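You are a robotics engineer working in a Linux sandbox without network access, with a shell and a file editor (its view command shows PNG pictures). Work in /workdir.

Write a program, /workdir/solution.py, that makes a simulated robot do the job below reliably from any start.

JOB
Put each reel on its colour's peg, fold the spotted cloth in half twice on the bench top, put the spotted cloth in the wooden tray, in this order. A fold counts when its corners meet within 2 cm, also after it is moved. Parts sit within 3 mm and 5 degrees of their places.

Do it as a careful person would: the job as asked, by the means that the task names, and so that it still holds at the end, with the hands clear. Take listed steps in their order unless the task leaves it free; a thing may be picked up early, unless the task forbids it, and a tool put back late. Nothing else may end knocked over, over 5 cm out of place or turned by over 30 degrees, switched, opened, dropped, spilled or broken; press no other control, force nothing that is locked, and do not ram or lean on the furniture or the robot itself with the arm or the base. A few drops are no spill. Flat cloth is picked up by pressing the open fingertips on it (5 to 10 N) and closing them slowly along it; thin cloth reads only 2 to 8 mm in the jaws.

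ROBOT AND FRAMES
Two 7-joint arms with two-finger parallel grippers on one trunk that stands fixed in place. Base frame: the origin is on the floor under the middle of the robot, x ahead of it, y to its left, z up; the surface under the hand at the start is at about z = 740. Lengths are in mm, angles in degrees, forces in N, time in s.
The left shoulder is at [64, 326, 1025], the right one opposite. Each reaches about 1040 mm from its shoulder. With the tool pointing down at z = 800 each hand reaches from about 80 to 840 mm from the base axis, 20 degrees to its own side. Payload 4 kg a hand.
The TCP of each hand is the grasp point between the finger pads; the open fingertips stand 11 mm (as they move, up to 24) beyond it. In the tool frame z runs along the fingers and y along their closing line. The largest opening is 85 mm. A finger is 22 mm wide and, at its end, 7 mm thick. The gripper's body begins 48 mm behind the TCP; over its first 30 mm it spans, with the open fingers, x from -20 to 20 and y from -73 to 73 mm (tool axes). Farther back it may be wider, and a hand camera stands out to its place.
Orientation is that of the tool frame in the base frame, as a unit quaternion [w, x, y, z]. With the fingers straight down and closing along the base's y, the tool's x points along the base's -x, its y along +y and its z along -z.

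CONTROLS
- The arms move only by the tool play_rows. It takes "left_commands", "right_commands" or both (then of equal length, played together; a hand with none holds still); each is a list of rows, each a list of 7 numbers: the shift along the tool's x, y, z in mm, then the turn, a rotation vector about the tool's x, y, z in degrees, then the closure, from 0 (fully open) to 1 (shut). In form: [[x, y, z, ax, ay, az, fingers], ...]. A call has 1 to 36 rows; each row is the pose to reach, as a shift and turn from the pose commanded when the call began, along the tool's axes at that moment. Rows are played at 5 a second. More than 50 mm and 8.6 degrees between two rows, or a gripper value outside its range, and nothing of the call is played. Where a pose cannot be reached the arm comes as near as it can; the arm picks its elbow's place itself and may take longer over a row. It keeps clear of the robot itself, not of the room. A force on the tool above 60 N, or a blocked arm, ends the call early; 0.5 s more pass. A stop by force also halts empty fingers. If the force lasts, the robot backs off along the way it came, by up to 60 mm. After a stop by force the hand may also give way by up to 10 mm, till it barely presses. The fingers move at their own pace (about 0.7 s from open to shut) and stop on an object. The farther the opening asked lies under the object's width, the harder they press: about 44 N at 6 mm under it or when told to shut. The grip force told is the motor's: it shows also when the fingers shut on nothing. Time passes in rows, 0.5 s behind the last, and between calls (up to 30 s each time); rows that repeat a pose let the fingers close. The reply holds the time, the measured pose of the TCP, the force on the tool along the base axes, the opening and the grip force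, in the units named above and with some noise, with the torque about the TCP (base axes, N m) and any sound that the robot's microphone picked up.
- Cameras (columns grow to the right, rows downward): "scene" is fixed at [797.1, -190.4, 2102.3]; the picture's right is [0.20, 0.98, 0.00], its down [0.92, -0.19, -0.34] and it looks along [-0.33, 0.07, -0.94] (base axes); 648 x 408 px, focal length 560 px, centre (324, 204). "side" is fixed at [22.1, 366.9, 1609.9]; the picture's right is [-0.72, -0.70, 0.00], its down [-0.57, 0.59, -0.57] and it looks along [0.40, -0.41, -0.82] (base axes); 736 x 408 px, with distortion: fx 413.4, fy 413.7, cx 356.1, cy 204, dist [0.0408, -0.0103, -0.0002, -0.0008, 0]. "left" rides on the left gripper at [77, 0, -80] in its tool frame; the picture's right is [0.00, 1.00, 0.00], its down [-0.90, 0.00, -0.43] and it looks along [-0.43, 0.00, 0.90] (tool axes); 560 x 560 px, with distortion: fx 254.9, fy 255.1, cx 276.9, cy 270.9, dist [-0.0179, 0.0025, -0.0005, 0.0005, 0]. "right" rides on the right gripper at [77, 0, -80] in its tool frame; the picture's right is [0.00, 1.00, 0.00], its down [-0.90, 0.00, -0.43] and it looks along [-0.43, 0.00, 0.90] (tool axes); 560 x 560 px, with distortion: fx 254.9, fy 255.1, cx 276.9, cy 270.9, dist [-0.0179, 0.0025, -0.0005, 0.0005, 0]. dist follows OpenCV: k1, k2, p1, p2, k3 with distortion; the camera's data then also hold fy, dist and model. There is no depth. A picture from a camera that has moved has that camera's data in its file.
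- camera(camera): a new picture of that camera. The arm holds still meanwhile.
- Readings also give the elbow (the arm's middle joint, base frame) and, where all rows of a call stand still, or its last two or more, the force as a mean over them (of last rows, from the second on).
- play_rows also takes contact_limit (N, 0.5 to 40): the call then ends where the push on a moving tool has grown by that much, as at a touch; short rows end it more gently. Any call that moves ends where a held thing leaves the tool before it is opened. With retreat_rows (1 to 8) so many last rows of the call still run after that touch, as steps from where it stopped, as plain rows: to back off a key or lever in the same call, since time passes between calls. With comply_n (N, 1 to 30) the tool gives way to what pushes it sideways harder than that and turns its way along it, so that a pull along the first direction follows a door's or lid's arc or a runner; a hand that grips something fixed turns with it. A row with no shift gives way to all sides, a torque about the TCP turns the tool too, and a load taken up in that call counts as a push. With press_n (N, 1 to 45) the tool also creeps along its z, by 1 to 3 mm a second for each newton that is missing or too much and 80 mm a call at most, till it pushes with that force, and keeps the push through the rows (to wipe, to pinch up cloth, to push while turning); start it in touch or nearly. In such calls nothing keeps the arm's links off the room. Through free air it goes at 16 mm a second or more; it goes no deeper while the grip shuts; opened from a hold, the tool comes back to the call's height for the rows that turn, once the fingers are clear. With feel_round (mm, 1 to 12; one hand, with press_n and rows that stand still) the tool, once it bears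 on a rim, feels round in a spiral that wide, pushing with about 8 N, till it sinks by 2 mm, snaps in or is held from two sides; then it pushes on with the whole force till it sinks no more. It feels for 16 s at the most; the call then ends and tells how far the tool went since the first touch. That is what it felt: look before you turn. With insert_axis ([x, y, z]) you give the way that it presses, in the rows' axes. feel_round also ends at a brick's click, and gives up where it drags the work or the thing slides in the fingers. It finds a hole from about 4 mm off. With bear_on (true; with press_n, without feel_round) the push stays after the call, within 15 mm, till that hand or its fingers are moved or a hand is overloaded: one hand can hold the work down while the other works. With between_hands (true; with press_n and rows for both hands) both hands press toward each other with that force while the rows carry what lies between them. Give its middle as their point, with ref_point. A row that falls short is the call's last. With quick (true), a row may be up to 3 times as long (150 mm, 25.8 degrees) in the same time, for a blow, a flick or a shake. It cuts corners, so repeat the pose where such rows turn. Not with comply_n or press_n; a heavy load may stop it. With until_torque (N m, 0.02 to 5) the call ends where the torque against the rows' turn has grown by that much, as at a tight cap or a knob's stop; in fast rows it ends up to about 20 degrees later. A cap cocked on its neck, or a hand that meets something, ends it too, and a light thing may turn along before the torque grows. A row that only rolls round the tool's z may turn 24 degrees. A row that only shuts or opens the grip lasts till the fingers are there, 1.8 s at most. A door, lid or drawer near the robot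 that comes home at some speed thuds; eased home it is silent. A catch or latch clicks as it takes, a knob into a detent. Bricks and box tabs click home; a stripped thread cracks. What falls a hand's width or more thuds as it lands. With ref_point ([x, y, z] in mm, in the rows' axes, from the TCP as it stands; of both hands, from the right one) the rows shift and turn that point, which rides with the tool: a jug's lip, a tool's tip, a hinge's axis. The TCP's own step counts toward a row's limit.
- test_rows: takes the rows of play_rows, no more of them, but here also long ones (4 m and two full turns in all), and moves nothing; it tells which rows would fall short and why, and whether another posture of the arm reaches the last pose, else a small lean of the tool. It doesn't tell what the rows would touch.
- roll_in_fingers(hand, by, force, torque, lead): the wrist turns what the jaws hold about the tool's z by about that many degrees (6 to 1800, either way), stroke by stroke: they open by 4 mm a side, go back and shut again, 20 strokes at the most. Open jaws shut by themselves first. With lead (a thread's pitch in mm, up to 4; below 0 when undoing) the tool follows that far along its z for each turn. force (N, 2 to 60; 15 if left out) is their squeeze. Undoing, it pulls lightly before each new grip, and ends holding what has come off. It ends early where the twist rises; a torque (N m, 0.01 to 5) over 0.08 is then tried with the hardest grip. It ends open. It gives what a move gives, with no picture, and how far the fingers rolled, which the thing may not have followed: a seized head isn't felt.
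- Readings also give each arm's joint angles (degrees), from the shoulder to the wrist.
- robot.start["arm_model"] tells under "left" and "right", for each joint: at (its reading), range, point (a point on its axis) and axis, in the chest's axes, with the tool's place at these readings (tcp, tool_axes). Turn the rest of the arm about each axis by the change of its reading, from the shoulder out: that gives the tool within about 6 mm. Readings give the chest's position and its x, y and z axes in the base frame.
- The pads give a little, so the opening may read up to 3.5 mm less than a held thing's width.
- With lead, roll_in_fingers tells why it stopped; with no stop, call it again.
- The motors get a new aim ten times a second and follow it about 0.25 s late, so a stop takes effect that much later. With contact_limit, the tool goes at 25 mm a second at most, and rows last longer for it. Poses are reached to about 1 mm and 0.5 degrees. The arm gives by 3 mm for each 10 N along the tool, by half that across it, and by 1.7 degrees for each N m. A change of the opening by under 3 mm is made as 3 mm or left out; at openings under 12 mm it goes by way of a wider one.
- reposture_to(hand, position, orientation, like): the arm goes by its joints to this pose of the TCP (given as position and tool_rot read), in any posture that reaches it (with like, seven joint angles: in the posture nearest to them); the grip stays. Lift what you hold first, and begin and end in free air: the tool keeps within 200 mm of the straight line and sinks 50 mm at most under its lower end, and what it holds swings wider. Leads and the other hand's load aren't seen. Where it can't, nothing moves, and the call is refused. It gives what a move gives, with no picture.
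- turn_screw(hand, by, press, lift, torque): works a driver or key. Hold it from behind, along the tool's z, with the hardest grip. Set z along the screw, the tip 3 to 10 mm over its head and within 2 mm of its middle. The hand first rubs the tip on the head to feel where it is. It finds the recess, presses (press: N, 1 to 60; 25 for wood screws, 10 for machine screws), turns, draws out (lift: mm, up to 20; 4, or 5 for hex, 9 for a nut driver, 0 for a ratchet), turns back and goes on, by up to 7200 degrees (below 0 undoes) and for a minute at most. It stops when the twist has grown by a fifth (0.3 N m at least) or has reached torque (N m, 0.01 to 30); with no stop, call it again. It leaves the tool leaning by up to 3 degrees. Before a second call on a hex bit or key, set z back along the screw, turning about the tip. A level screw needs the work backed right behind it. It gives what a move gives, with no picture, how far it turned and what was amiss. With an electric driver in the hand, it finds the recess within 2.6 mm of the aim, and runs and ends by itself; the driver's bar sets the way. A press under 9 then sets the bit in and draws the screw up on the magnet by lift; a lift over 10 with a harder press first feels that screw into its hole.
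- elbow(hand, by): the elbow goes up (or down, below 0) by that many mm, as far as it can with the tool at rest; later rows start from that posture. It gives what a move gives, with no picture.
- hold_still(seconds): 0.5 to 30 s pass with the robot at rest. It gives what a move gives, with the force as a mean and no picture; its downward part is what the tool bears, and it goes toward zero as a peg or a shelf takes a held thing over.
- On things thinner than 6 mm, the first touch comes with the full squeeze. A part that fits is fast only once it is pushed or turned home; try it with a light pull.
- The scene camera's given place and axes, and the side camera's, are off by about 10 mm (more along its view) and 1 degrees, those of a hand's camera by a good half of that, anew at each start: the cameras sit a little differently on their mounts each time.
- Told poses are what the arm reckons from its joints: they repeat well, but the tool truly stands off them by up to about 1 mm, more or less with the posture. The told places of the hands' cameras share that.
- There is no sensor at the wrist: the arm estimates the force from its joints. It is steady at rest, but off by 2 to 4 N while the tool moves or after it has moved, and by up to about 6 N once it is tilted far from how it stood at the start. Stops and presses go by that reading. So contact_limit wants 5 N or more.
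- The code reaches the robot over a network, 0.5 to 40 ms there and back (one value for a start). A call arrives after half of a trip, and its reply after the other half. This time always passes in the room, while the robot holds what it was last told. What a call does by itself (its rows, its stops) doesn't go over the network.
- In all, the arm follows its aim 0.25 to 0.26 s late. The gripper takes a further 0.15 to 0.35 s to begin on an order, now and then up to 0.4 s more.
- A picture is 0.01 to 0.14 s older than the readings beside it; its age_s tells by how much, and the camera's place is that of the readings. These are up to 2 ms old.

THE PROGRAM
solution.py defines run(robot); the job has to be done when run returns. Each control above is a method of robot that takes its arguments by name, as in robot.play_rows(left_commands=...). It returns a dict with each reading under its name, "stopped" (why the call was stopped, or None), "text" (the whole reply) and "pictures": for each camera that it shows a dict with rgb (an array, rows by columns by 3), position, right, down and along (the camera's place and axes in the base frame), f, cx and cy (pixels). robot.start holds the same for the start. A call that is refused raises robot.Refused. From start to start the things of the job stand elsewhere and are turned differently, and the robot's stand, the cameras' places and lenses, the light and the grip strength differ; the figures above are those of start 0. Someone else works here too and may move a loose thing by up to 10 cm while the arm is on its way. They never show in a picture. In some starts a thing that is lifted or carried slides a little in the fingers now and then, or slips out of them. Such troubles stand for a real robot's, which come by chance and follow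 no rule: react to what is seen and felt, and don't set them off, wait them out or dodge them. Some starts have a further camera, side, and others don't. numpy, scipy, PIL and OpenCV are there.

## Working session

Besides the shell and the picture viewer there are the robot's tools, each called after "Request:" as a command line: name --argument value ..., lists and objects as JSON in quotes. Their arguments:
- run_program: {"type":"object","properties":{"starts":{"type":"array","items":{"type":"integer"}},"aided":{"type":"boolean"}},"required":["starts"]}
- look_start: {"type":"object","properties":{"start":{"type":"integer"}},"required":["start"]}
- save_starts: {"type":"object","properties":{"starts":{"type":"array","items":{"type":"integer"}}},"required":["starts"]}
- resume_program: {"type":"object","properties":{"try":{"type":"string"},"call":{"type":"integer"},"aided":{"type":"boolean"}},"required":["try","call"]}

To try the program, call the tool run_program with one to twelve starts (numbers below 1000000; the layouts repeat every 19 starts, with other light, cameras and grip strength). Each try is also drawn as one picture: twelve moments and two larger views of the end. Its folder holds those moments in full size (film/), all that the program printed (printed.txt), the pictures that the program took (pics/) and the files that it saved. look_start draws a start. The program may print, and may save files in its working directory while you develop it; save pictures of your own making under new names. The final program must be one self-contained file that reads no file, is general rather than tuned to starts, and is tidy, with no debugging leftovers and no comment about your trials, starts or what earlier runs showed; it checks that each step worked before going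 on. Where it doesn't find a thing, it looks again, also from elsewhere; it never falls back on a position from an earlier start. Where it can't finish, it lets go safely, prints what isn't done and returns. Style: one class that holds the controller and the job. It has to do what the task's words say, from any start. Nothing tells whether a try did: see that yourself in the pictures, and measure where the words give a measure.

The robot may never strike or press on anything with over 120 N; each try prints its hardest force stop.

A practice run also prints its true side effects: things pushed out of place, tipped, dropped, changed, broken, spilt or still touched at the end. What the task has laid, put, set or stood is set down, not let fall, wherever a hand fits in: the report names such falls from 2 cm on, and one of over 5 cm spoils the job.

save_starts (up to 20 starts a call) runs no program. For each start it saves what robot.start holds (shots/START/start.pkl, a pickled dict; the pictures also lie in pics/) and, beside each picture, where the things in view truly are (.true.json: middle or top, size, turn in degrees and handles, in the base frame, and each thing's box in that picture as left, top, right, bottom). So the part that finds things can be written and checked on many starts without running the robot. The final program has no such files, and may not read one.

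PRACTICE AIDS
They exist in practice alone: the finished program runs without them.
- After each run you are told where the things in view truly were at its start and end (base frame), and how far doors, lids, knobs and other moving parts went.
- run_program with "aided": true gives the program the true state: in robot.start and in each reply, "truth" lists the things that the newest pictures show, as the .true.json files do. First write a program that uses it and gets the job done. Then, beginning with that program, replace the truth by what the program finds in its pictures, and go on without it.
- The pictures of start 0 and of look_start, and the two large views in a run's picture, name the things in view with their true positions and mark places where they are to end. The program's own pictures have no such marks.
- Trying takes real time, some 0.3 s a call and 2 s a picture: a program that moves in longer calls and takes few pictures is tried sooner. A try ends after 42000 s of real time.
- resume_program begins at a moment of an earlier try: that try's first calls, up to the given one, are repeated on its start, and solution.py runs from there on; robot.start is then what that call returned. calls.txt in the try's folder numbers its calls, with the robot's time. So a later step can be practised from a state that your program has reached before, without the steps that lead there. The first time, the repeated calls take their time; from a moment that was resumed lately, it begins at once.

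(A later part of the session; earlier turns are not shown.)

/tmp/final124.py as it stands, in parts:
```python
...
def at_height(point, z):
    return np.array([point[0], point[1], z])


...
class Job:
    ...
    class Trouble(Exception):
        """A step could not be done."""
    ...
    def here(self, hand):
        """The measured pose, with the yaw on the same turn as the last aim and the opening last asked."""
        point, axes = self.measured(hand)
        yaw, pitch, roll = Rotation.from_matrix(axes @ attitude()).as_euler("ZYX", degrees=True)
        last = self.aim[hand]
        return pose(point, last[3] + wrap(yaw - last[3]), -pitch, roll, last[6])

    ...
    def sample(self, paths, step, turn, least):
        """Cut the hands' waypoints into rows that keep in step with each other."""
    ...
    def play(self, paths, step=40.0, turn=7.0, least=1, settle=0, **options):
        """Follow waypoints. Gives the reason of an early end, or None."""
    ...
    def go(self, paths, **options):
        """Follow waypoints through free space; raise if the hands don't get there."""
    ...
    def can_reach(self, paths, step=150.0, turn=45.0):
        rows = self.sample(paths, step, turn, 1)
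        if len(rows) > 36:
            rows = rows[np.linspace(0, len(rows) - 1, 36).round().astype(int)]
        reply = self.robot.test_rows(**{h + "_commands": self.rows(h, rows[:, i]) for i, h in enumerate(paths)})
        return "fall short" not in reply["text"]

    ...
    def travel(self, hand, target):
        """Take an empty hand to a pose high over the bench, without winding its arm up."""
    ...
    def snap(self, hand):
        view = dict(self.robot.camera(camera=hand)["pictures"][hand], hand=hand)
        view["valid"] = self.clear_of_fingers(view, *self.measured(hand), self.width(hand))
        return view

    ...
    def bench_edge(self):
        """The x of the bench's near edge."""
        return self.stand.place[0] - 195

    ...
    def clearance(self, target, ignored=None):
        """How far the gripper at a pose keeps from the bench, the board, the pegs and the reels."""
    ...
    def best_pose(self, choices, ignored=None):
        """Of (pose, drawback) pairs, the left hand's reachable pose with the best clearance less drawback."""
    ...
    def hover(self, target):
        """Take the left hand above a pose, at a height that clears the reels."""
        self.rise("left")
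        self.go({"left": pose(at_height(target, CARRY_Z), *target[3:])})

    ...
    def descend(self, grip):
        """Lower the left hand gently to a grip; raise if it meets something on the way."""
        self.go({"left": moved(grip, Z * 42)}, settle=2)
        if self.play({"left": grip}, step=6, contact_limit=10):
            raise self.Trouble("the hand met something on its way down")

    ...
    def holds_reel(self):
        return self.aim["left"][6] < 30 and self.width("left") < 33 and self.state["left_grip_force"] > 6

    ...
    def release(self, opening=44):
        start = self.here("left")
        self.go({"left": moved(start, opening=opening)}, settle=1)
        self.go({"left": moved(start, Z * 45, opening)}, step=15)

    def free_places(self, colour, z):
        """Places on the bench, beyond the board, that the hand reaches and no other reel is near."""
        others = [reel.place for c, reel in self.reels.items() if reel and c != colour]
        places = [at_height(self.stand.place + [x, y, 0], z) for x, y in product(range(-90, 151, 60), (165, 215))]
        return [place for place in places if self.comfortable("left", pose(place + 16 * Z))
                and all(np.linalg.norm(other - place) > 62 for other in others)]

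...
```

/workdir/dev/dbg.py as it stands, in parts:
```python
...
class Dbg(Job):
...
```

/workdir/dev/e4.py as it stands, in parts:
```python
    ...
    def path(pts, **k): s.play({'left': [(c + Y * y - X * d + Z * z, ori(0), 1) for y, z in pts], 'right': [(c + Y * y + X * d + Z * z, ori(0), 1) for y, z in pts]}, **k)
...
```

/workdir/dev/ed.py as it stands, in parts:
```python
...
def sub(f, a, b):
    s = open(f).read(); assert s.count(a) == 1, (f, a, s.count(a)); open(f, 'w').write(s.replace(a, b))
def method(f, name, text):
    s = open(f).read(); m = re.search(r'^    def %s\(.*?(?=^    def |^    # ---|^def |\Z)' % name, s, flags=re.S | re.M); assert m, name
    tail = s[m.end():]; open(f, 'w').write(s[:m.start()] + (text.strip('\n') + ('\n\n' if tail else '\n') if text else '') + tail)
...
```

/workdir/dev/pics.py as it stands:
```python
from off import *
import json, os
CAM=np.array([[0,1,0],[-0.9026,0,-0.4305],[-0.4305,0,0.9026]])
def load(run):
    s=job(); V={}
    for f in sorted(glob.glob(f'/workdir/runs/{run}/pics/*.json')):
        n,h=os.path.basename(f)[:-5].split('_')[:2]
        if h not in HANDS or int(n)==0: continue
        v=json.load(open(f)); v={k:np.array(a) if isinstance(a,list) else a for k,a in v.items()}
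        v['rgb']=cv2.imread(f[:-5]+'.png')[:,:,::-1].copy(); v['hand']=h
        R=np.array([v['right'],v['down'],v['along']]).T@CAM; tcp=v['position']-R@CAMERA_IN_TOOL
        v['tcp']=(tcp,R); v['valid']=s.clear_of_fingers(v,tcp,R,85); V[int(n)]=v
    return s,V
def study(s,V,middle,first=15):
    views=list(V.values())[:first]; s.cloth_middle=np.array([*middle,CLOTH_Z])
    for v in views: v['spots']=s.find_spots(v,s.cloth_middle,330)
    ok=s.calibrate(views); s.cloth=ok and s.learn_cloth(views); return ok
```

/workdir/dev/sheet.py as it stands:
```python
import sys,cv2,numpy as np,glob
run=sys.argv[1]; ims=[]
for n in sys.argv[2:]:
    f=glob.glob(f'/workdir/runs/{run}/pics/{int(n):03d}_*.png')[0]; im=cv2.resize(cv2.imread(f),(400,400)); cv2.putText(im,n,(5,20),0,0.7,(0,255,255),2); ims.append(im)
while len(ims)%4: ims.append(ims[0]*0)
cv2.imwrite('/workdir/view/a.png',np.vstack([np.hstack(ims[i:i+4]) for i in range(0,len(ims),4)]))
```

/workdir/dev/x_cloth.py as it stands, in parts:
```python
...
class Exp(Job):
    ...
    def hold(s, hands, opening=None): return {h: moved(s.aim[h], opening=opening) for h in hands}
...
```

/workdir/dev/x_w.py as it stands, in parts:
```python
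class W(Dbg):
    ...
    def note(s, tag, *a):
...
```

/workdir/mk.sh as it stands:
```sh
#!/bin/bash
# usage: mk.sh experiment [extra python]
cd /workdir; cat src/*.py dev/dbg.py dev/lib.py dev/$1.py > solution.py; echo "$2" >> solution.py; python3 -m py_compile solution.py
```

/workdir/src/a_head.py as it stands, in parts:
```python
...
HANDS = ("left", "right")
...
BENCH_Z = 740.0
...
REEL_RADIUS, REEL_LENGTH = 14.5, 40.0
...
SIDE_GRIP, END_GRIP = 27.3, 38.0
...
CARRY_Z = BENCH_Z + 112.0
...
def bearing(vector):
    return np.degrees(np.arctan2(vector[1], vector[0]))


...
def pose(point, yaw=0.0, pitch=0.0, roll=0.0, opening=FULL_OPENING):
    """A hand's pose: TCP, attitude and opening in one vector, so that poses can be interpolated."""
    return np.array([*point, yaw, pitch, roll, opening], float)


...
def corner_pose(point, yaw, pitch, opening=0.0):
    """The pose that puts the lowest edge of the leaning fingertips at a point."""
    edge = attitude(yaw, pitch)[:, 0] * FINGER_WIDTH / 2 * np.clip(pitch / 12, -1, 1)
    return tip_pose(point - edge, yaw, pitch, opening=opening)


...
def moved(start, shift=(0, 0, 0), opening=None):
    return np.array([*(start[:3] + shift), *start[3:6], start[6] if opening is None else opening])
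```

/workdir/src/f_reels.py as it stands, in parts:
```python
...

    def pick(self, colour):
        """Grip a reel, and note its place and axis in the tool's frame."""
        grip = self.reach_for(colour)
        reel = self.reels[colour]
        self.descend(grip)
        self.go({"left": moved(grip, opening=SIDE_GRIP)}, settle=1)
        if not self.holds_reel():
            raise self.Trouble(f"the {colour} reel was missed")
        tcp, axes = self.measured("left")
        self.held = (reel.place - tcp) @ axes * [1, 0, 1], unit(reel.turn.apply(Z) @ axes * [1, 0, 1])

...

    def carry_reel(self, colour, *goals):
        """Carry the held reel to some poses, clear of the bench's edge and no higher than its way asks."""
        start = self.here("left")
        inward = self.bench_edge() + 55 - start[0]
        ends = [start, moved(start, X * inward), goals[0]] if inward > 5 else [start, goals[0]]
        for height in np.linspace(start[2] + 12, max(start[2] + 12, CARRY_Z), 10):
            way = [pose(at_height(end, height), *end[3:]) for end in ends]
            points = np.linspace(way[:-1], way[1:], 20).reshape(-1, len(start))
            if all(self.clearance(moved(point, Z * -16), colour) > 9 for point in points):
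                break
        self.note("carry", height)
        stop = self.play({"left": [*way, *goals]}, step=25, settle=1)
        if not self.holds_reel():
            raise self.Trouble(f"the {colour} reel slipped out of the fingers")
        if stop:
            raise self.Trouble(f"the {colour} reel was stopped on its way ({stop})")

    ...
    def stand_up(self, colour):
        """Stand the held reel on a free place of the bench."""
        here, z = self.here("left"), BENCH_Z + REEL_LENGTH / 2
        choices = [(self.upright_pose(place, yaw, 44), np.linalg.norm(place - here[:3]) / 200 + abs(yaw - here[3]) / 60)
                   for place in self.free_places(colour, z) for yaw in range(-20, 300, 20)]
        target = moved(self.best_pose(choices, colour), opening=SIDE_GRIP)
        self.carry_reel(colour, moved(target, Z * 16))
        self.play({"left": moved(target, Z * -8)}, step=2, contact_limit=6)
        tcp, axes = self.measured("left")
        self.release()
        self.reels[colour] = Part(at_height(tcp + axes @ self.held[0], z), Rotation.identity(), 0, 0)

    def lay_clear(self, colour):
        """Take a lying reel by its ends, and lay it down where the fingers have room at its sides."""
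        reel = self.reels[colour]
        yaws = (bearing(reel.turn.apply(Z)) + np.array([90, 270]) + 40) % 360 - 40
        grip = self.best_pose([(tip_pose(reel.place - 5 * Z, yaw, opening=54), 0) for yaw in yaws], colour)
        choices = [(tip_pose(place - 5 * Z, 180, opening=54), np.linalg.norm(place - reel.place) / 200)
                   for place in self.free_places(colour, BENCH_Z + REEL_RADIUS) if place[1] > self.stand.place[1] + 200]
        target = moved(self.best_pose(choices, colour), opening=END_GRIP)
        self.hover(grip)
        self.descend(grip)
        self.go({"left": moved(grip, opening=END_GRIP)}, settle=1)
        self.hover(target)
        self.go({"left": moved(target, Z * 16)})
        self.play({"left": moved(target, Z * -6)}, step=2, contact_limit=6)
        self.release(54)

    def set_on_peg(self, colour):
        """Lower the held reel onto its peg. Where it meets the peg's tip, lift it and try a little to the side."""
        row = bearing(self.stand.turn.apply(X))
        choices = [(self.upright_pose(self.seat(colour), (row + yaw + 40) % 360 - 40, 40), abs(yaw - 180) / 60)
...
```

```bash
cd /workdir; for d in runs/12[0-3]_*; do echo "== $d"; head -c 400 $d/printed.txt; echo; done 2>/dev/null | head -120; cat runs/124_start156/printed.txt; ls runs/124_start156 runs/124_start156/film
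```

```text
== runs/120_start166
[319.7, 146.8, 796.2] [0.006, 0.991, 0.094, -0.09] 24.1 stopped in row 5 (left hand): the held thing left the tool; the commanded pose is now the measured one
[([152.0, 132.0, 76.0], 52)] [([147.0, 198.0, 58.0], 110)] [([203.0, 238.0, 22.0], 99)] 
== runs/121_start166
[306.1 131.5 766.8 184.7  24.    0.2  44. ]
28.9 17.9
stopped in row 5 (left hand): the held thing left the tool; the commanded pose is now the measured one [320.6 145.9 795.4 187.7   9.7   0.2  27.3] 27.2 0.0
[([229.0, 208.0, 22.0], 86)] [([360.0, 184.0, 24.0], 105)] [([455.0, 176.0, 15.0], 91)] [([540.0, 191.0, 15.0], 90)] 
== runs/122_start140
[426.  162.5 784.8 260.1  -0.2  -0.1  44. ]
30.0 17.8
stopped in row 3 (left hand): the held thing left the tool; the commanded pose is now the measured one [446.3 152.4 851.7 240.7  -0.1  -0.1  27.3] 27.2 0.0
[([433.0, 158.0, 769.0], 0)] [([433.0, 158.0, 769.0], 0)] [([433.0, 158.0, 769.0], 0)] [([433.0, 158.0, 769.0], 0)] [([433.0, 158.0, 769.0], 0)] [([433.0, 158.0, 769.0], 0)] 
== runs/123_start131
h77 red y180 p-12 off [-0.6, -1.0] stand [0.6, -0.6] t 1 w 29.6 #0 z0; h69 gre y180 p-0 off [-14.2, -7.8] stand [0.6, -7.5] t 8 w 28.7 h112 Trying again: the green reel does not go onto its peg.
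h63 h69 #0 z0; h48 h112 #0 z-1; h48 h70 Trying again: the yellow reel slipped out of the fingers.
h91 bla y178 p0 off [-1.3, 1.6] stand [1.0, 0.7] t 0 w 29.6 #10 z0; h70 Trying again: the yellow reel slipp
== runs/123_start134
h112 h70 bla y180 p-0 off [-0.4, 0.0] stand [0.2, 0.0] t 0 w 29.2 #2 z-1; h69 yel y180 p-0 off [0.2, -0.0] stand [1.2, -0.3] t 0 w 29.6 #0 z0; h69 Trying again: the blue reel slipped out of the fingers.
h91 gre y180 p-0 off [5.8, -0.0] stand [-0.1, -0.6] t 18 w 29.9 h112 Trying again: the green reel does not go onto its peg.
h63 h48 h91 #0 z1; h70 #0 z-0; h76 gre y180 p0 off [-2.2, 0.0] stand [-0.
== runs/123_start140
h100 bla y180 p0 off [-0.4, 1.0] stand [-0.4, 0.3] t 1 w 29.2 #0 z0; h70 yel y180 p0 off [0.1, -17.6] stand [-0.5, -16.4] t 2 w 28.8 h112 Trying again: the yellow reel does not go onto its peg.
h77 blu y184 p12 off [-1.0, -0.1] stand [-0.8, -0.5] t 0 w 29.6 #0 z0; h48 h48 Trying again: the black reel is not where it was seen.
h76 gre y184 p0 off [-1.1, 0.3] stand [-0.7, -0.6] t 0 w 30.0 #0 z-1; h7
== runs/123_start143
h98 gre y180 p-0 off [-2.2, 1.0] stand [-0.5, 0.5] t 0 w 29.6 #5 z0; h69 bla y180 p-0 off [-0.4, 2.0] stand [-0.5, 1.7] t 0 w 29.6 #8 z-0; h70 yel y180 p-0 off [0.2, 1.0] stand [3.5, 0.9] t 0 w 29.9 #0 z-0; h77 blu y180 p24 off [4.0, -1.0] stand [2.5, 0.2] t 0 w 29.6 #14 z-0; h48 h70 red y180 p-0 off [0.4, -0.0] stand [2.5, -0.3] t 0 w 29.9 #0 z13; 
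== runs/123_start147
h64 h100 bla y180 p-0 off [-0.4, 1.0] stand [-0.0, 0.8] t 0 w 30.0 #5 z-1; h100 yel y180 p-0 off [-1.8, 1.0] stand [-1.0, 1.1] t 0 w 30.0 #0 z-0; h100 gre y179 p-0 off [-1.2, 1.0] stand [-0.0, 0.6] t 0 w 30.0 #4 z-1; h69 red y180 p-0 off [-0.6, 1.0] stand [1.0, 0.9] t 0 w 30.0 #0 z-0; h70 blu y180 p-0 off [1.0, 1.0] stand [1.0, 1.3] t 180 w 28.8 #4 z-1; 
== runs/123_start152
h100 bla y180 p0 off [-0.4, -1.0] stand [-0.1, -0.1] t 0 w 30.0 #1 z14; h69 gre y180 p0 off [-0.2, 1.0] stand [-1.1, -0.1] t 0 w 29.2 #0 z0; h76 yel y180 p-0 off [0.2, -0.0] stand [-1.1, -0.2] t 0 w 30.0 #0 z0; h70 red y180 p-0 off [-0.6, 0.0] stand [-0.1, -0.2] t 0 w 30.0 #0 z-0; h48 h69 blu y180 p-0 off [0.0, 1.0] stand [-0.1, -0.2] t 0 w 30.0 #0 z0; 
== runs/123_start153
h112 h69 bla y180 p-0 off [-0.4, 1.0] stand [0.5, 0.3] t 0 w 29.2 h112 Trying again: the black reel does not go onto its peg.
h70 yel y180 p-0 off [1.2, 1.0] stand [1.0, 0.2] t 0 w 29.7 #0 z1; h69 blu y180 p-0 off [1.0, -1.0] stand [1.0, 0.4] t 0 w 29.7 #16 z-0; h70 gre y180 p0 off [2.8, 3.0] stand [3.0, 3.5] t 0 w 29.2 #16 z1; h70 bla y180 p-1 off [1.6, 2.0] stand [2.0, 2.6] t 0 w 28.8 #18 z-0; h
== runs/123_start159
h100 bla y180 p-0 off [-1.4, 1.0] stand [-0.3, 0.6] t 0 w 29.2 #4 z0; h69 yel y180 p0 off [-0.8, 1.0] stand [0.7, 0.1] t 0 w 28.8 #5 z-0; h76 blu y180 p12 off [-1.0, 1.0] stand [-1.3, 1.3] t 0 w 29.5 #5 z0; h48 h48 h69 red y180 p-0 off [-1.6, 2.0] stand [-1.3, 1.0] t 0 w 29.5 #0 z-0; h69 gre y180 p0 off [-0.2, 2.0] stand [-0.3, 1.4] t 0 w 30.0 #4 z0; 
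== runs/123_start165
h98 bla y180 p0 off [0.6, 1.0] stand [-0.1, 0.5] t 0 w 29.2 #4 z2; h70 blu y180 p-0 off [1.0, 2.0] stand [0.9, 1.4] t 0 w 30.0 h112 Trying again: the blue reel does not go onto its peg.
h100 yel y180 p0 off [-0.8, -2.0] stand [-0.6, -0.1] t 0 w 29.6 #5 z-0; h69 red y180 p0 off [-0.6, 1.0] stand [-0.6, 0.7] t 0 w 30.0 #4 z0; h106 gre y140 p0 off [0.5, 0.9] stand [1.1, 0.7] t 0 w 30.0 #0 z-0; h112 b
== runs/123_start166
h56 h100 gre y180 p0 off [-1.2, 1.0] stand [-0.5, 0.1] t 0 w 29.9 #0 z0; h100 yel y180 p0 off [1.2, 1.0] stand [0.5, 0.1] t 0 w 29.6 #0 z0; h69 bla y180 p-0 off [-0.4, 1.0] stand [-0.5, 0.1] t 0 w 29.9 #2 z2; h69 red y180 p0 off [-0.6, 1.0] stand [0.5, 0.2] t 0 w 29.9 #0 z1; h70 blu y180 p0 off [1.0, -0.0] stand [0.5, 0.1] t 180 w 28.9 #5 z15; 
== runs/123_start167
h100 blu y180 p0 off [0.0, 0.0] stand [0.3, 0.3] t 0 w 29.5 #8 z-0; h100 gre y180 p-0 off [1.8, 1.0] stand [3.3, 1.3] t 0 w 28.8 #2 z0; h70 bla y180 p0 off [1.6, 1.0] stand [3.3, 1.3] t 0 w 30.0 #4 z0; h70 red y180 p-0 off [1.4, 1.0] stand [3.3, 1.3] t 0 w 30.0 #4 z-1; h48 h70 yel y180 p0 off [1.2, 1.0] stand [3.3, 1.3] t 0 w 30.0 #8 z-0; 
== runs/123_start170
h70 gre y180 p-0 off [-1.2, -1.0] stand [0.1, -0.4] t 0 w 29.6 #0 z1; h94 red y180 p0 off [-0.6, -0.0] stand [0.1, 0.0] t 1 w 30.0 #0 z-0; h69 bla y180 p-0 off [0.6, -0.0] stand [0.1, -0.6] t 0 w 29.6 #0 z2; h69 blu y180 p-0 off [-3.1, -18.0] stand [-1.0, -18.3] t 2 w 28.8 h110 Trying again: the blue reel does not go onto its peg.
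h47 h69 blu y180 p-0 off [1.0, 0.0] stand [0.5, -0.6] t 0 w 28.8 #0
Trying again: the yellow reel slipped out of the fingers.
Trying again: the black reel slipped out of the fingers.
Trying again: no room for the hand.
Trying again: no room for the hand.
Trying again: no room for the hand.
Trying again: no room for the hand.
Trying again: no room for the hand.
Trying again: no room for the hand.
Trying again: no room for the hand.
Trying again: no room for the hand.
Trying again: no room for the hand.
Trying again: no room for the hand.
Stopped: not all reels are on their pegs. Not done: the reels on their pegs, the cloth folded twice, the cloth in the tray.
runs/124_start156:
calls.txt
film
film.png
pics
printed.txt
solution.py

runs/124_start156/film:
00_0s.png
01_26s.png
02_60s.png
03_84s.png
04_109s.png
05_137s.png
06_185s.png
07_231s.png
08_290s.png
09_363s.png
10_482s.png
11_590s.png
```

View /workdir/runs/124_start156/film.png

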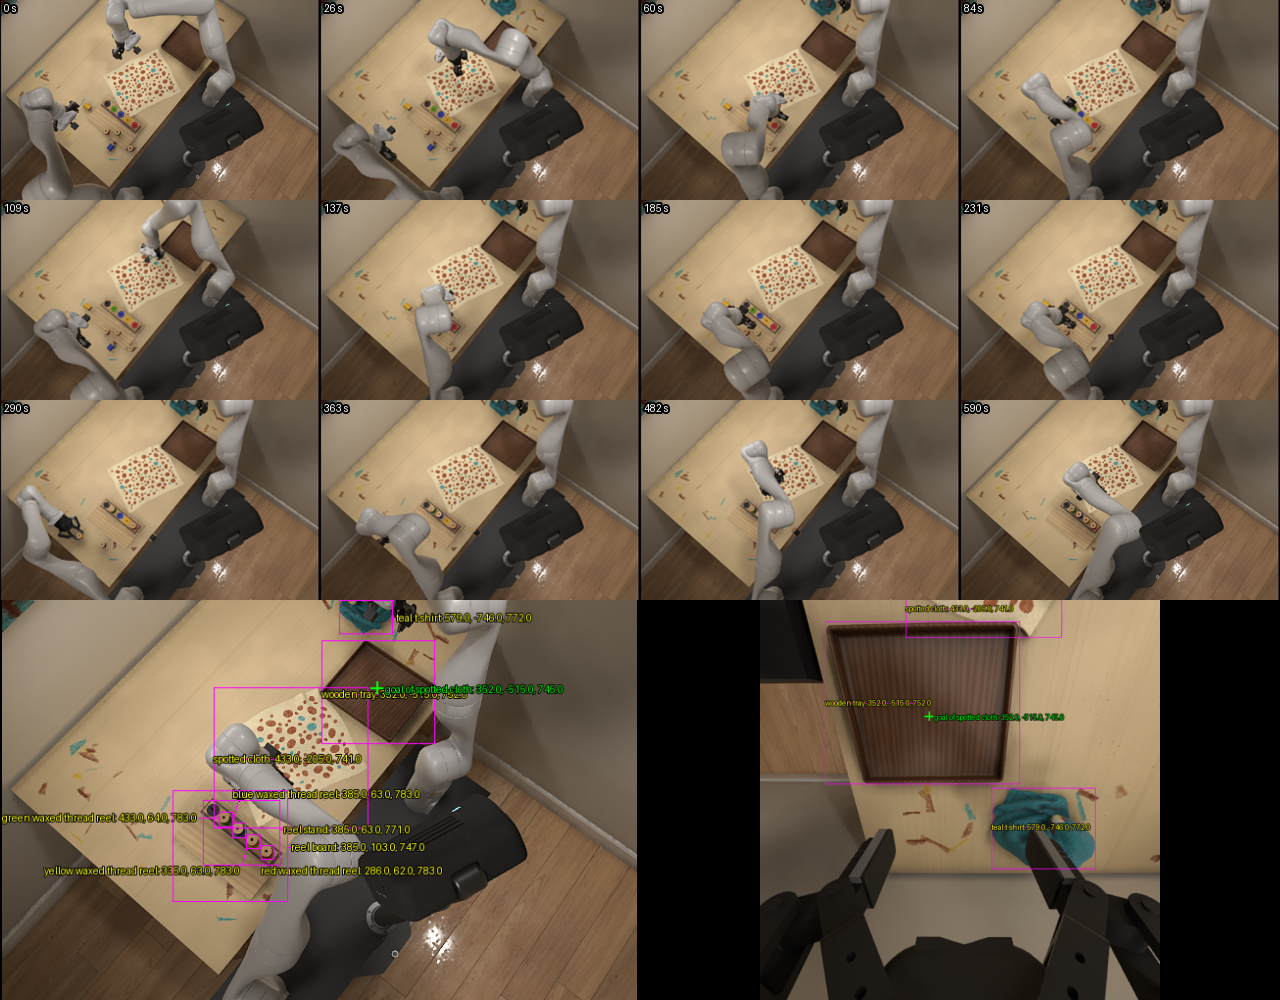

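```bash
cd /workdir; sed -n 150,175p runs/124_start156/calls.txt | tr '\n' ';'; ls runs/124_start156/pics | grep png | tr '\n' ' '
```

```text
150 202.2 s play_rows;151 207.2 s play_rows;152 208.6 s play_rows;153 209.7 s play_rows;154 209.8 s test_rows;155 210.5 s play_rows;156 212.3 s play_rows;157 213.4 s play_rows;158 213.4 s camera;159 214.6 s play_rows;160 216.8 s play_rows;161 217.8 s play_rows;162 217.8 s test_rows;163 219.2 s play_rows;164 219.9 s play_rows;165 220.0 s test_rows;166 223.5 s play_rows;167 223.6 s camera;168 223.6 s test_rows;169 227.1 s play_rows;170 227.2 s camera;171 227.2 s test_rows;172 230.8 s play_rows;173 230.8 s camera;174 233.2 s test_rows;175 236.7 s play_rows;000_left.png 000_right.png 000_scene.png 000_side.png 011_right.png 014_right.png 018_right.png 021_right.png 024_right.png 028_right.png 031_right.png 035_right.png 048_left.png 051_left.png 054_left.png 058_left.png 061_left.png 065_left.png 068_left.png 072_left.png 075_left.png 079_left.png 083_left.png 086_left.png 107_left.png 110_left.png 114_left.png 126_left.png 130_left.png 133_left.png 136_left.png 140_left.png 143_left.png 148_left.png 159_left.png 162_left.png 166_left.png 170_left.png 186_left.png 196_left.png 199_left.png 203_left.png 207_left.png 227_left.png 241_left.png 255_left.png 258_left.png 262_left.png 265_left.png 268_left.png 271_left.png 276_left.png 293_left.png 296_left.png 299_left.png 304_left.png 317_left.png 320_left.png 323_left.png 326_left.png 329_left.png 332_left.png 336_left.png 339_left.png 342_left.png 345_left.png 348_left.png 351_left.png 354_left.png 358_left.png 361_left.png 364_left.png 367_left.png 370_left.png 373_left.png 376_left.png 380_left.png 383_left.png 386_left.png 389_left.png 392_left.png 395_left.png 398_left.png 401_left.png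 405_left.png 408_left.png 411_left.png 414_left.png 417_left.png 420_left.png 423_left.png 426_left.png 430_left.png 433_left.png 436_left.png 439_left.png 442_left.png 445_left.png 448_left.png 452_left.png 455_left.png 458_left.png 461_left.png 464_left.png 467_left.png 470_left.png 473_left.png 476_left.png 480_left.png 483_left.png 486_left.png 489_left.png 492_left.png 495_left.png 498_left.png 501_left.png 
```

```bash
cd /workdir; python3 dev/sheet.py 124_start156 159 162 166 170 | tail -2; python3 - <<'EOF'
import json
for n in (159,162,166):
    d=json.load(open(f'/workdir/runs/124_start156/pics/{n}_left.json')); print(n, {k:d[k] for k in ('position','along','down')})
EOF
```

```text
159 {'position': [384.5, 19.7, 987.2], 'along': [0.0008, 0.6402, -0.7683], 'down': [-0.0038, 0.7683, 0.6402]}
162 {'position': [482.4, 117.8, 987.3], 'along': [-0.639, 0.0002, -0.7691], 'down': [-0.7691, 0.0013, 0.639]}
166 {'position': [385.2, 215.3, 988.0], 'along': [-0.0008, -0.638, -0.77], 'down': [-0.0006, -0.77, 0.638]}
```

View /workdir/view/a.png

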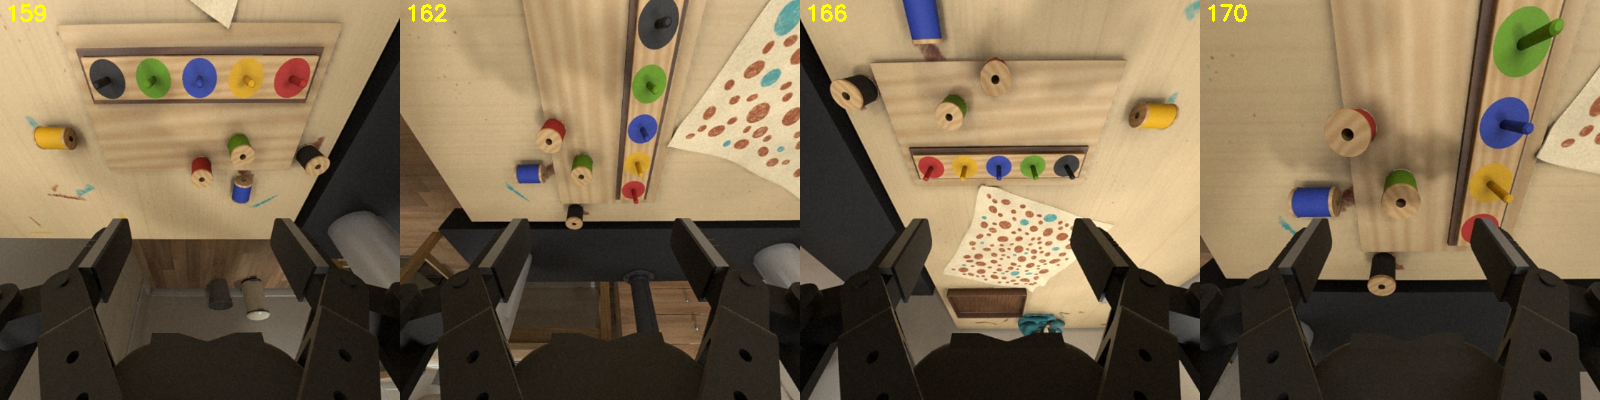

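```bash
cd /workdir; cat dev/ed.py; cat dev/dbg.py | head -60; grep -n "def bench_edge" -A5 src/*.py; grep -n "def hand_surface" -A22 src/*.py; wc -l runs/124_start156/calls.txt; awk '$2>400 && $2<470' runs/124_start156/calls.txt | tr '\n' ';'
```

```text
import re
def sub(f, a, b):
    s = open(f).read(); assert s.count(a) == 1, (f, a, s.count(a)); open(f, 'w').write(s.replace(a, b))
def method(f, name, text):
    s = open(f).read(); m = re.search(r'^    def %s\(.*?(?=^    def |^    # ---|^def |\Z)' % name, s, flags=re.S | re.M); assert m, name
    tail = s[m.end():]; open(f, 'w').write(s[:m.start()] + (text.strip('\n') + ('\n\n' if tail else '\n') if text else '') + tail)
H, T, B, C, D, E, F, G, M = ('/workdir/src/' + n + '.py' for n in 'a_head a_tools b_motion c_sight d_parts e_survey f_reels g_cloth h_main'.split())
import pickle, time
np.set_printoptions(precision=1, suppress=True, linewidth=200)
class Dbg(Job):
    "logs pictures and compares with the truth"
    def __init__(s, robot):
        if 'arm_model' not in robot.start: robot.start['arm_model'] = {h: {'point': [0, [60, 330 * SIDE[h], 0]]} for h in HANDS}
        super().__init__(robot); s.T = {}; s.log = []; s.take(robot.start)
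    def take(s, r):
        s.now = {t['name'].replace(' waxed thread reel', ''): t for t in r.get('truth') or []}; s.T.update(s.now)
    def snap(s, hand):
        r = s.robot.camera(camera=hand); s.take(r)
        view = dict(r["pictures"][hand], hand=hand); view["valid"] = s.clear_of_fingers(view, *s.measured(hand), s.width(hand))
        s.log.append(dict({k: v for k, v in view.items() if k != 'valid'}, rgb=cv2.imencode('.png', view['rgb'])[1], truth=s.now, tcp=s.measured(hand), width=s.width(hand), clock=s.state['clock']))
        return view
    def play(s, paths, **k):
        stop = Job.play(s, paths, **k); import sys
        s.__dict__.setdefault('trace', []).append((sys._getframe(2).f_code.co_name, {h: (s.here(h), s.state[h + '_joint angles'], s.width(h)) for h in HANDS}, stop, s.state['clock']))
        return stop
    def dump(s):
        pickle.dump(dict(trace=s.__dict__.get('trace'), log=s.log, mount=s.mount, cloth=tuple(getattr(s, 'cloth', None) or ())), open('log.pkl', 'wb'))
    def err(s, c, part):
        if part is None: return 'NONE'
        if c not in s.T: return str(part.place)
        return f"{part.place - s.T[c]['centre']} {np.degrees(np.arccos(min(1,abs(part.turn.apply(Z)[2])))):.0f}/{s.T[c]['tilt']} {part.fit:.2f}"
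src/d_parts.py:8:    def bench_edge(self):
src/d_parts.py-9-        """The x of the bench's near edge."""
src/d_parts.py-10-        return self.stand.place[0] - 195
src/d_parts.py-11-
src/d_parts.py-12-    def maps(self, view):
src/d_parts.py-13-        if "maps" not in view:
src/a_tools.py:160:def hand_surface(opening):
src/a_tools.py-161-    """Points on the outside of the gripper, in the tool's frame."""
src/a_tools.py-162-    inner, tip = opening / 2, np.interp(opening, *FINGER_REACH)
src/a_tools.py-163-    boxes = [((-11, 11), (inner + 1, inner + 8), (tip - 20, tip)),
src/a_tools.py-164-             ((-11, 11), (inner + 2, inner + 15), (tip - 40, tip - 22)),
src/a_tools.py-165-             ((-20, 20), (inner + 4, inner + 30), (-48, tip - 42)),
src/a_tools.py-166-             ((-20, 20), (0, 73), (-78, -48)),
src/a_tools.py-167-             ((-60, -35), (0, 38), (-125, -80)),
src/a_tools.py-168-             ((65, 100), (0, 38), (-110, -75)),
src/a_tools.py-169-             ((-45, 45), (0, 45), (-260, -125))]
src/a_tools.py-170-    points = np.array([p for box in boxes for p in product(*(np.linspace(*span, 4) for span in box))])
src/a_tools.py-171-    return np.r_[points, points * [1, -1, 1]]
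src/a_tools.py-172-
src/a_tools.py-173-
src/a_tools.py-174-def edge_point(outline, origin, direction):
src/a_tools.py-175-    """Where a line from a point inside the cloth leaves its outline; NaN if that part was not seen."""
src/a_tools.py-176-    along = (outline - origin) @ direction
src/a_tools.py-177-    close = (np.abs((outline - origin) @ across(direction)) < 14) & (along > 0)
src/a_tools.py-178-    return origin + direction * (np.median(along[close]) if close.sum() > 5 else np.nan)
src/a_tools.py-179-
src/a_tools.py-180-
src/a_tools.py-181-def tray_shape():
src/a_tools.py-182-    """The tray's rim, dark inside and pale outside, from the middle of its top."""
455 runs/124_start156/calls.txt
292 401.7 s play_rows;293 401.7 s camera;294 402.2 s test_rows;295 405.1 s play_rows;296 405.2 s camera;297 405.2 s test_rows;298 408.7 s play_rows;299 408.8 s camera;300 408.8 s test_rows;301 412.4 s play_rows;302 412.4 s camera;303 413.5 s test_rows;304 415.5 s play_rows;305 415.5 s camera;306 415.6 s test_rows;307 419.1 s play_rows;308 419.1 s camera;309 419.2 s test_rows;310 422.7 s play_rows;311 422.7 s camera;312 424.0 s test_rows;313 425.7 s play_rows;314 425.8 s camera;315 425.8 s test_rows;316 429.4 s play_rows;317 429.4 s camera;318 429.4 s test_rows;319 433.0 s play_rows;320 433.0 s camera;321 433.5 s test_rows;322 436.5 s play_rows;323 436.5 s camera;324 436.6 s test_rows;325 440.1 s play_rows;326 440.1 s camera;327 440.2 s test_rows;328 443.7 s play_rows;329 443.7 s camera;330 444.9 s test_rows;331 447.1 s play_rows;332 447.1 s camera;333 447.1 s test_rows;334 450.7 s play_rows;335 450.7 s camera;336 450.8 s test_rows;337 454.3 s play_rows;338 454.3 s camera;339 455.8 s test_rows;340 456.9 s play_rows;341 456.9 s camera;342 457.0 s test_rows;343 460.5 s play_rows;344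 460.6 s camera;345 460.6 s test_rows;346 464.1 s play_rows;347 464.2 s camera;348 465.4 s test_rows;349 467.2 s play_rows;350 467.2 s camera;351 467.2 s test_rows;
```

```bash
cd /workdir; cp -r src /tmp/src124; python3 - <<'EOF'
import sys; sys.path.insert(0,'dev')
from ed import *
sub(F,'''        self.go({"left": moved(grip, opening=SIDE_GRIP)}, settle=1)
        if not self.holds_reel():
            raise''','''        self.close_lightly(grip, SIDE_GRIP)
        if not self.holds_reel():
            self.release()
            raise''')
sub(F,'''    def pick(self, colour):''','''    def close_lightly(self, grip, opening):
        """Close the left hand to an opening, and a little farther if that gives no firm hold."""
        self.go({"left": moved(grip, opening=opening)}, settle=1)
        if self.state["left_grip_force"] < 10:
            self.go({"left": moved(grip, opening=opening - 3.2)}, settle=2)

    def pick(self, colour):''')
sub(F,'''        target = moved(self.best_pose(choices, colour), opening=SIDE_GRIP)
        self.carry_reel(colour, moved(target, Z * 16))''','''        target = moved(self.best_pose(choices, colour), opening=here[6])
        self.carry_reel(colour, moved(target, Z * 16))''')
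sub(F,'''        target = moved(self.best_pose(choices, colour), opening=SIDE_GRIP)
        over =''','''        target = moved(self.best_pose(choices, colour), opening=self.aim["left"][6])
        over =''')
method(F,'carry_reel','''
    def low_way(self, colour, start, end):
        """The lowest level way on which the held reel passes clear from over one pose to over another."""
        for height in np.linspace(start[2], max(start[2], CARRY_Z), 12):
            way = [pose(at_height(point, height), *point[3:]) for point in (start, end)]
            if all(self.clearance(moved(point, Z * -16), colour) > 9 for point in np.linspace(*way, 20)):
                break
        self.note("carry", height)
        return way

    def carry_reel(self, colour, *goals):
        """Carry the held reel to some poses, clear of the bench's edge and no higher than its way asks."""
        way = [moved(self.here("left"), Z * 12)]
        inward = self.bench_edge() + 70 - way[0][0]
        if inward > 5:
            way = self.low_way(colour, way[0], moved(way[0], X * inward))
        way[-1:] = [way[-1], *self.low_way(colour, way[-1], goals[0])] if inward > 5 else self.low_way(colour, way[0], goals[0])
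        stop = self.play({"left": [*way, *goals]}, step=25, settle=1)
        if not self.holds_reel():
            raise self.Trouble(f"the {colour} reel slipped out of the fingers")
        if stop:
            raise self.Trouble(f"the {colour} reel was stopped on its way ({stop})")
''')
sub(F,'''        way = [moved(self.here("left"), Z * 12)]
        inward = self.bench_edge() + 70 - way[0][0]
        if inward > 5:
            way = self.low_way(colour, way[0], moved(way[0], X * inward))
        way[-1:] = [way[-1], *self.low_way(colour, way[-1], goals[0])] if inward > 5 else self.low_way(colour, way[0], goals[0])
''','''        lifted = moved(self.here("left"), Z * 12)
        inward = self.bench_edge() + 70 - lifted[0]
        way = self.low_way(colour, lifted, moved(lifted, X * inward)) if inward > 5 else []
        way += self.low_way(colour, way[-1] if way else lifted, goals[0])
''')
method(F,'lay_clear','''
    def lay_clear(self, colour):
        """Take a lying reel by its ends, and lay it down where the fingers have room at its sides."""
        reel = self.reels[colour]
        yaws = (bearing(reel.turn.apply(Z)) + np.array([90, 270]) + 40) % 360 - 40
        grip = self.best_pose([(corner_pose(reel.place - 5 * Z, yaw, pitch, 54), abs(pitch) / 4)
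                               for yaw in yaws for pitch in (0, 15, -15, 30, -30, -45)], colour)
        choices = [(corner_pose(place - 5 * Z, 180, grip[4], 54), np.linalg.norm(place - reel.place) / 200)
                   for place in self.free_places(colour, BENCH_Z + REEL_RADIUS) if place[1] > self.stand.place[1] + 200]
        target = self.best_pose(choices, colour)
        self.hover(grip)
        self.descend(grip)
        self.close_lightly(grip, END_GRIP)
        target = moved(target, opening=self.aim["left"][6])
        self.hover(target)
        self.go({"left": moved(target, Z * 16)})
        self.play({"left": moved(target, Z * -6)}, step=2, contact_limit=6)
        self.release(54)
''')
EOF
cat dev/x_w.py | head -80; cat dev/emb2.py
```

```text
class W(Dbg):
    def gap(s, turn=0):
        C = truth(s)[0]; g = max(np.linalg.norm(a - b) for a, b in combinations(C, 2))
        return f"G{g:.0f}{I(carried(C[[0, 2, 3]] - C[1], np.exp(-1j * np.radians(turn)), 0)[:, :2])}"
    def note(s, tag, *a):
        p = lambda *t: print(*t, end=' ')
        if tag == 'hold': s.ws.append(min(a[0]))
        if tag == 'tent': s.log[-1]['tag'] = tag; s.log[-1]['held'] = a[1]
        if tag == 'shift': C = truth(s)[0]; p('T' + I((C[0] - a[0] - TENT_CORNER)[:2]) + I(a[1][:2]))
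        if tag == 'lean2' and a[0] != -25: p('lean', a[0])
        if tag == 'lean' and (a[0] > 4 or s.stand.place[2] > DISC_Z + 2): p('S', round(a[0]), round(s.stand.place[2] - DISC_Z, 1))
        if tag == 'fold1': C = truth(s)[0]; p('F1' + I((C[[1, 2]] - C[[0, 3]])[:, :2]) + '~' + I(a[0]))
        if tag == 'drag': C = truth(s)[0]; p('e' + I((C[[2, 3]] - a[1].corners[3])[:, :2]))
        if tag == 'packet':
            s.np = getattr(s, 'np', 0) + 1
            p(len(a[0]))
            if s.np == 1: p(s.gap(bearing(a[1])))
        if tag == 'ridge' and globals().get('RIDGE'): C = truth(s)[0]; print('R', I(C), I(s.here('left')[:3]), I(s.here('right')[:6])); s.snap('right'); s.snap('left')
        if tag in ('clamped', 'hang', 'drag', 'shift') and globals().get('STAGES'): C = truth(s)[0]; p('|' + tag, I(C[1] - C[0]), I(C[2] - C[3]))
        if tag == 'carry': p('h%.0f' % (a[0] - BENCH_Z))
        if tag == 'again': p('A' + a[0])
        if tag == 'gap': p('~' + I(-a[0][:2]))
        if tag == 'snap' and globals().get('RES'): s.snap('right')
        if tag == 'nose': s.snap('right'); p('N', s.width('left'), s.width('right'))
        if tag == 'clamped': p('C', s.width('right'))
        if tag == 'spread' and a[0] < 280: p('spread', round(a[0]))
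        if tag == 'local' and abs(a[0][1]) < 150: p('L' + I(a[0]), s.gap())
        if tag == 'trail' and globals().get('RES'): s.snap('right'); p(s.gap(bearing(a[0])))
    def unwind(s, h):
        if s.cloth: print('U' + h[0], end=' ')
        Job.unwind(s, h)
    def put_reels(s):
        if globals().get('REELS', 0): Job.put_reels(s)
    def set_down(s):
        import sys, traceback; e = sys.exc_info()[1]
        if e: print([f.name + str(f.lineno) for f in traceback.extract_tb(e.__traceback__)[1:-1]], str(e)[:90], [l[:200] for l in s.state['text'].split('\n') if 'reach' in l])
        if globals().get('HALT', 1) and 'not where' not in str(e): raise SystemExit
        Job.set_down(s)
def run(robot):
    s = W(robot); s.ws = []
    if 'VARIANTS' in globals():
        key = round(float(np.dot(robot.start['pictures']['scene']['position'], [1, 3, 7])), 1)
        v = VARIANTS[KEYS.get(key, 0) % len(VARIANTS)]; print(str(v).replace("'", '').replace(' ', ''), end=' '); globals().update(v)
    try:
        if globals().get('RES'):
            s.aim['left'] = pose([0,0,0], 90, opening=s.width('left')); s.aim['right'] = pose([0,0,0], -90, opening=s.width('right'))
            for h in HANDS: s.aim[h] = s.here(h)
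            restore(s); exec(RES)
        else: s.work()
    except SystemExit: pass
    finally: s.dump(); print('wmin', min(s.ws, default=0))
import sys; sys.path.insert(0,'/workdir/dev')
from pics import *
run=sys.argv[1]; mid,stand,tray=map(eval,sys.argv[2:5])
s,V=load(run); study(s,V,mid); c=[np.array(a) for a in s.cloth]; c[1]=c[1][::2]
print('EMB =',dict(mount={h:np.round(m,3).tolist() for h,m in s.mount.items()},cloth=[np.round(a,1).tolist() for a in c],stand=[*stand,763],tray=[*tray,765]))
```

```bash
cd /workdir; grep -n "def restore" -A16 dev/lib.py; cat > dev/x_wedge.py <<'EOF'
def run(robot):
    s = Dbg(robot); s.aim['left'] = pose([0,0,0], 180, opening=85); s.aim['right'] = pose([0,0,0], -90)
    for h in HANDS: s.aim[h] = s.here(h)
    r = robot.camera(camera='scene'); print([t for t in r['truth'] if 'black' in t['name']])
    p = np.array([176., 5, 752])
    s.travel('left', pose([300, 30, 900], 180, 20)); s.snap('left')
    for pitch in (0, 15, 30, 45):
        out = []
        for dx in (0, 6, 12, 20, 30, 45):
            g = corner_pose(p - 5 * Z + dx * X, 180, pitch, 54)
            out.append(int(s.can_reach({'left': [moved(g, Z * 90), g]})))
        print(pitch, out)
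    g = corner_pose(p - 5 * Z, 180, 30, 54)
    rows = s.sample({'left': [moved(g, Z * 90), g]}, 150, 45, 1)
    print(robot.test_rows(left_commands=s.rows('left', rows[:, 0]))['text'][:600])
EOF
./mk.sh x_wedge ""
```

```text
34:def restore(s):
35-    s.mount = {h: np.array(m) for h, m in EMB['mount'].items()}; s.cloth = Cloth(*map(np.array, EMB['cloth'])); s.reels = {}
36-    s.stand = Part(np.array(EMB['stand']), Rotation.identity(), 0, 0); s.tray = Part(np.array(EMB['tray']), Rotation.identity(), 0, 0)
37-    s.take(s.robot.camera(camera='scene')); s.cloth_middle = np.array(s.T['spotted cloth']['centre'])
```

Request:
resume_program --try "124_start156" --call 302 --aided true

```text
start 156: the program ran to its end; ended at 417 s after 29 calls; force stops 0; side effects: reel black is still touched; picture: runs/126_start156/film.png
truly, at the start (base frame, mm): red waxed thread reel middle [382.0, 173.0, 769.0], turned 170.0 degrees; yellow waxed thread reel middle [562.0, 138.0, 754.0], turned 92.0 degrees; blue waxed thread reel middle [313.0, 222.0, 754.0], turned 1.0 degrees; green waxed thread reel middle [332.0, 139.0, 769.0], turned 77.0 degrees; black waxed thread reel middle [225.0, 161.0, 760.0], turned 166.0 degrees; spotted cloth middle [420.0, -163.0, 741.0], its own corners [[348.0, 64.0, 750.0], [211.0, -265.0, 741.0], [486.0, -387.0, 741.0], [620.0, -51.0, 742.0]], 100% lying open; bench top top [585.0, -255.0, 740.0], turned -90.0 degrees; sewing tray top [352.0, -515.0, 745.0], turned -89.0 degrees; reel board middle [385.0, 100.0, 747.0], turned -90.0 degrees; reel stand middle [385.0, 57.0, 775.0], turned -89.0 degrees; wooden tray middle [352.0, -515.0, 752.0], turned -89.0 degrees
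truly, at the end (base frame, mm): red waxed thread reel middle [286.0, 62.0, 783.0], turned 170.0 degrees; yellow waxed thread reel middle [335.0, 63.0, 783.0], turned -14.0 degrees; blue waxed thread reel middle [385.0, 63.0, 783.0], turned 87.0 degrees; green waxed thread reel middle [433.0, 64.0, 783.0], turned 78.0 degrees; black waxed thread reel middle [176.0, 7.0, 752.0], turned -23.0 degrees; spotted cloth middle [433.0, -205.0, 741.0], its own corners [[358.0, 23.0, 754.0], [228.0, -307.0, 741.0], [497.0, -413.0, 752.0], [630.0, -92.0, 742.0]], 100% lying open; bench top top [585.0, -255.0, 740.0], turned -90.0 degrees; sewing tray top [352.0, -515.0, 745.0], turned -89.0 degrees; reel stand middle [385.0, 63.0, 771.0], turned -89.0 degrees; reel board middle [385.0, 103.0, 747.0], turned -89.0 degrees; wooden tray middle [352.0, -515.0, 752.0], turned -89.0 degrees; teal t-shirt middle [579.0, -746.0, 772.0], its own corners (two of the hem, then the upper outer ends) [[492.0, -753.0, 742.0], [564.0, -741.0, 741.0], [624.0, -844.0, 741.0], [520.0, -670.0, 741.0]], the middle of its top edge [666.0, -769.0, 742.0], 21% lying open
[{'name': 'black waxed thread reel', 'centre': [176.0, 8.0, 752.0], 'size': [30.0, 30.0, 40.0], 'yaw': -23.0, 'tilt': 128, 'foot_top_z': [725.0, 778.0]}]
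0 [1, 1, 1, 1, 1, 1]
15 [1, 1, 1, 1, 1, 1]
30 [1, 1, 1, 1, 1, 1]
45 [1, 1, 1, 1, 1, 1]
every row is in reach
```

```bash
cd /workdir; cat src/d_parts.py | sed -n 60,150p; python3 dev/sheet.py 124_start156 339 342 345 348 | tail -1
```

```text
        return places

    def best_fit(self, shape, views, guesses, spread, keep=2):
        """Fit a shape from the most promising of some poses."""
        places, turns = zip(*guesses)
        score, _ = self.agreement(shape, views, np.array(places), np.array([t.as_matrix() for t in turns]))
        fits = [self.fit(shape, views, places[k], turns[k], spread, 16) for k in np.argsort(-score)[:keep]]
        return max(fits, key=lambda part: part.score)

    def find_stand(self, views, middle):
        """The stand, upright or tipped, with its x from the first colour's peg to the last one's; or None."""
        spots = [self.likely_places(views, k, middle, 400, DISC_Z) for k in range(4)]
        guesses = []
        for k, n in combinations(range(4), 2):
            for a, b in product(spots[k], spots[n]):
                if abs(np.linalg.norm(b - a) - (n - k) * PEG_PITCH) < 14:
                    for roll in (0, -90, 90):
                        turn = Rotation.from_euler("ZX", [bearing(b - a), roll], degrees=True)
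                        place = (a + b) / 2 + (2 - (k + n) / 2) * PEG_PITCH * unit(b - a)
                        guesses.append((place + bool(roll) * (8 * Z - 10 * turn.apply(Z)), turn))
        if not guesses:
            return None
        stand = self.best_fit(stand_shape(), views, guesses, [4, 4, 4, 6, 2, 2], keep=3)
        return stand if stand.fit > 0.2 else None

    def without_stand(self, view):
        """The view with the discs and pegs blanked, since they have the reels' colours."""
        self.maps(view)
        hidden = np.zeros(view["valid"].shape, np.uint8)
        for k, (radius, top) in product(range(5), ((21, 0), (6, PEG_LENGTH + 2))):
            points = [[(k - 2) * PEG_PITCH, 0, z] + radius * heading(a) for z in (0, top) for a in range(0, 360, 20)]
            pixels = self.project(view, self.stand.place + self.stand.turn.apply(points))
            cv2.fillConvexPoly(hidden, cv2.convexHull(pixels.round().astype(np.int32)), 1)
        return dict(view, valid=view["valid"] & (hidden == 0))

    def settled(self, colour, views, reel):
        """Refit a reel that nearly stands or lies on the bench or the board as doing so exactly."""
        axis = reel.turn.apply(Z) * np.sign(reel.turn.apply(Z)[2])
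        if axis[2] > np.cos(np.radians(20)):
            axis, height, spin = Z, REEL_LENGTH / 2, 0
        elif axis[2] < np.sin(np.radians(11)):
            axis, height, spin = flat(axis), REEL_RADIUS, 3
        else:
            return reel._replace(turn=standing_on(axis))
        z = min((BENCH_Z + height, BOARD_Z + height), key=lambda z: abs(z - reel.place[2] - 1))
        place = at_height(reel.place, z) if abs(z - reel.place[2]) < 6 else reel.place
        return self.fit(reel_shape(colour), views, place, standing_on(axis), [2, 2, 0, 0, 0, spin], 10)

    def plausible(self, views, reel):
        """Whether a fitted reel matches the views, at a place where it can rest, with pale wood around it."""
        halo = ring(34, 0, 24, Z, 1000, DARK, -1, -1)
        foot = at_height(reel.place, BENCH_Z)[None], np.eye(3)[None]
        pale, _ = self.agreement(halo, views, *foot)
        seen, _ = self.agreement(halo * ([1] * 8 + [0, 1]), views, *foot)
        rests = reel.place[0] > self.bench_edge() and BENCH_Z + 8 < reel.place[2] < BENCH_Z + 70
        return reel.fit > 0.28 and rests and pale[0] > 0.6 * max(seen[0], 900)

    def find_reel(self, colour, views, middle, half):
        """A loose reel, standing or lying, with its z along the bore; or None."""
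        shape, reels = reel_shape(colour), []
        turns = [Rotation.identity(), *(standing_on(heading(a)) for a in range(0, 180, 20))]
        shifts = [np.array(s) for s in product((-10, -5, 0, 5, 10), (-10, -5, 0, 5, 10), (-6, 0, 7))]
        for place in self.likely_places(views, COLOURS.index(colour), middle, half, BENCH_Z + 21):
            for some in (turns[:1], turns[1:]):
                guesses = [(place + shift, turn) for shift in shifts for turn in some]
                reels.append(self.best_fit(shape, views, guesses, [3, 3, 3, 7, 7, 7], keep=1))
        reels = [reel for reel in reels if self.plausible(views, reel)]
        return self.settled(colour, views, max(reels, key=lambda reel: reel.fit * reel.score)) if reels else None

    def find_tray(self, views, middle):
        """The tray's rim, with its x along its longer sides; or None."""
        turns = [Rotation.from_euler("z", yaw, degrees=True) for yaw in (-20, 0, 20)]
        guesses = [(at_height(middle + [x, y, 0], TRAY_Z), turn)
                   for x, y in product(range(-210, 211, 15), repeat=2) for turn in turns]
        tray = self.best_fit(tray_shape(), views, guesses, [8, 8, 0, 0, 0, 6])
        return tray if tray.fit > 0.45 else None
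```

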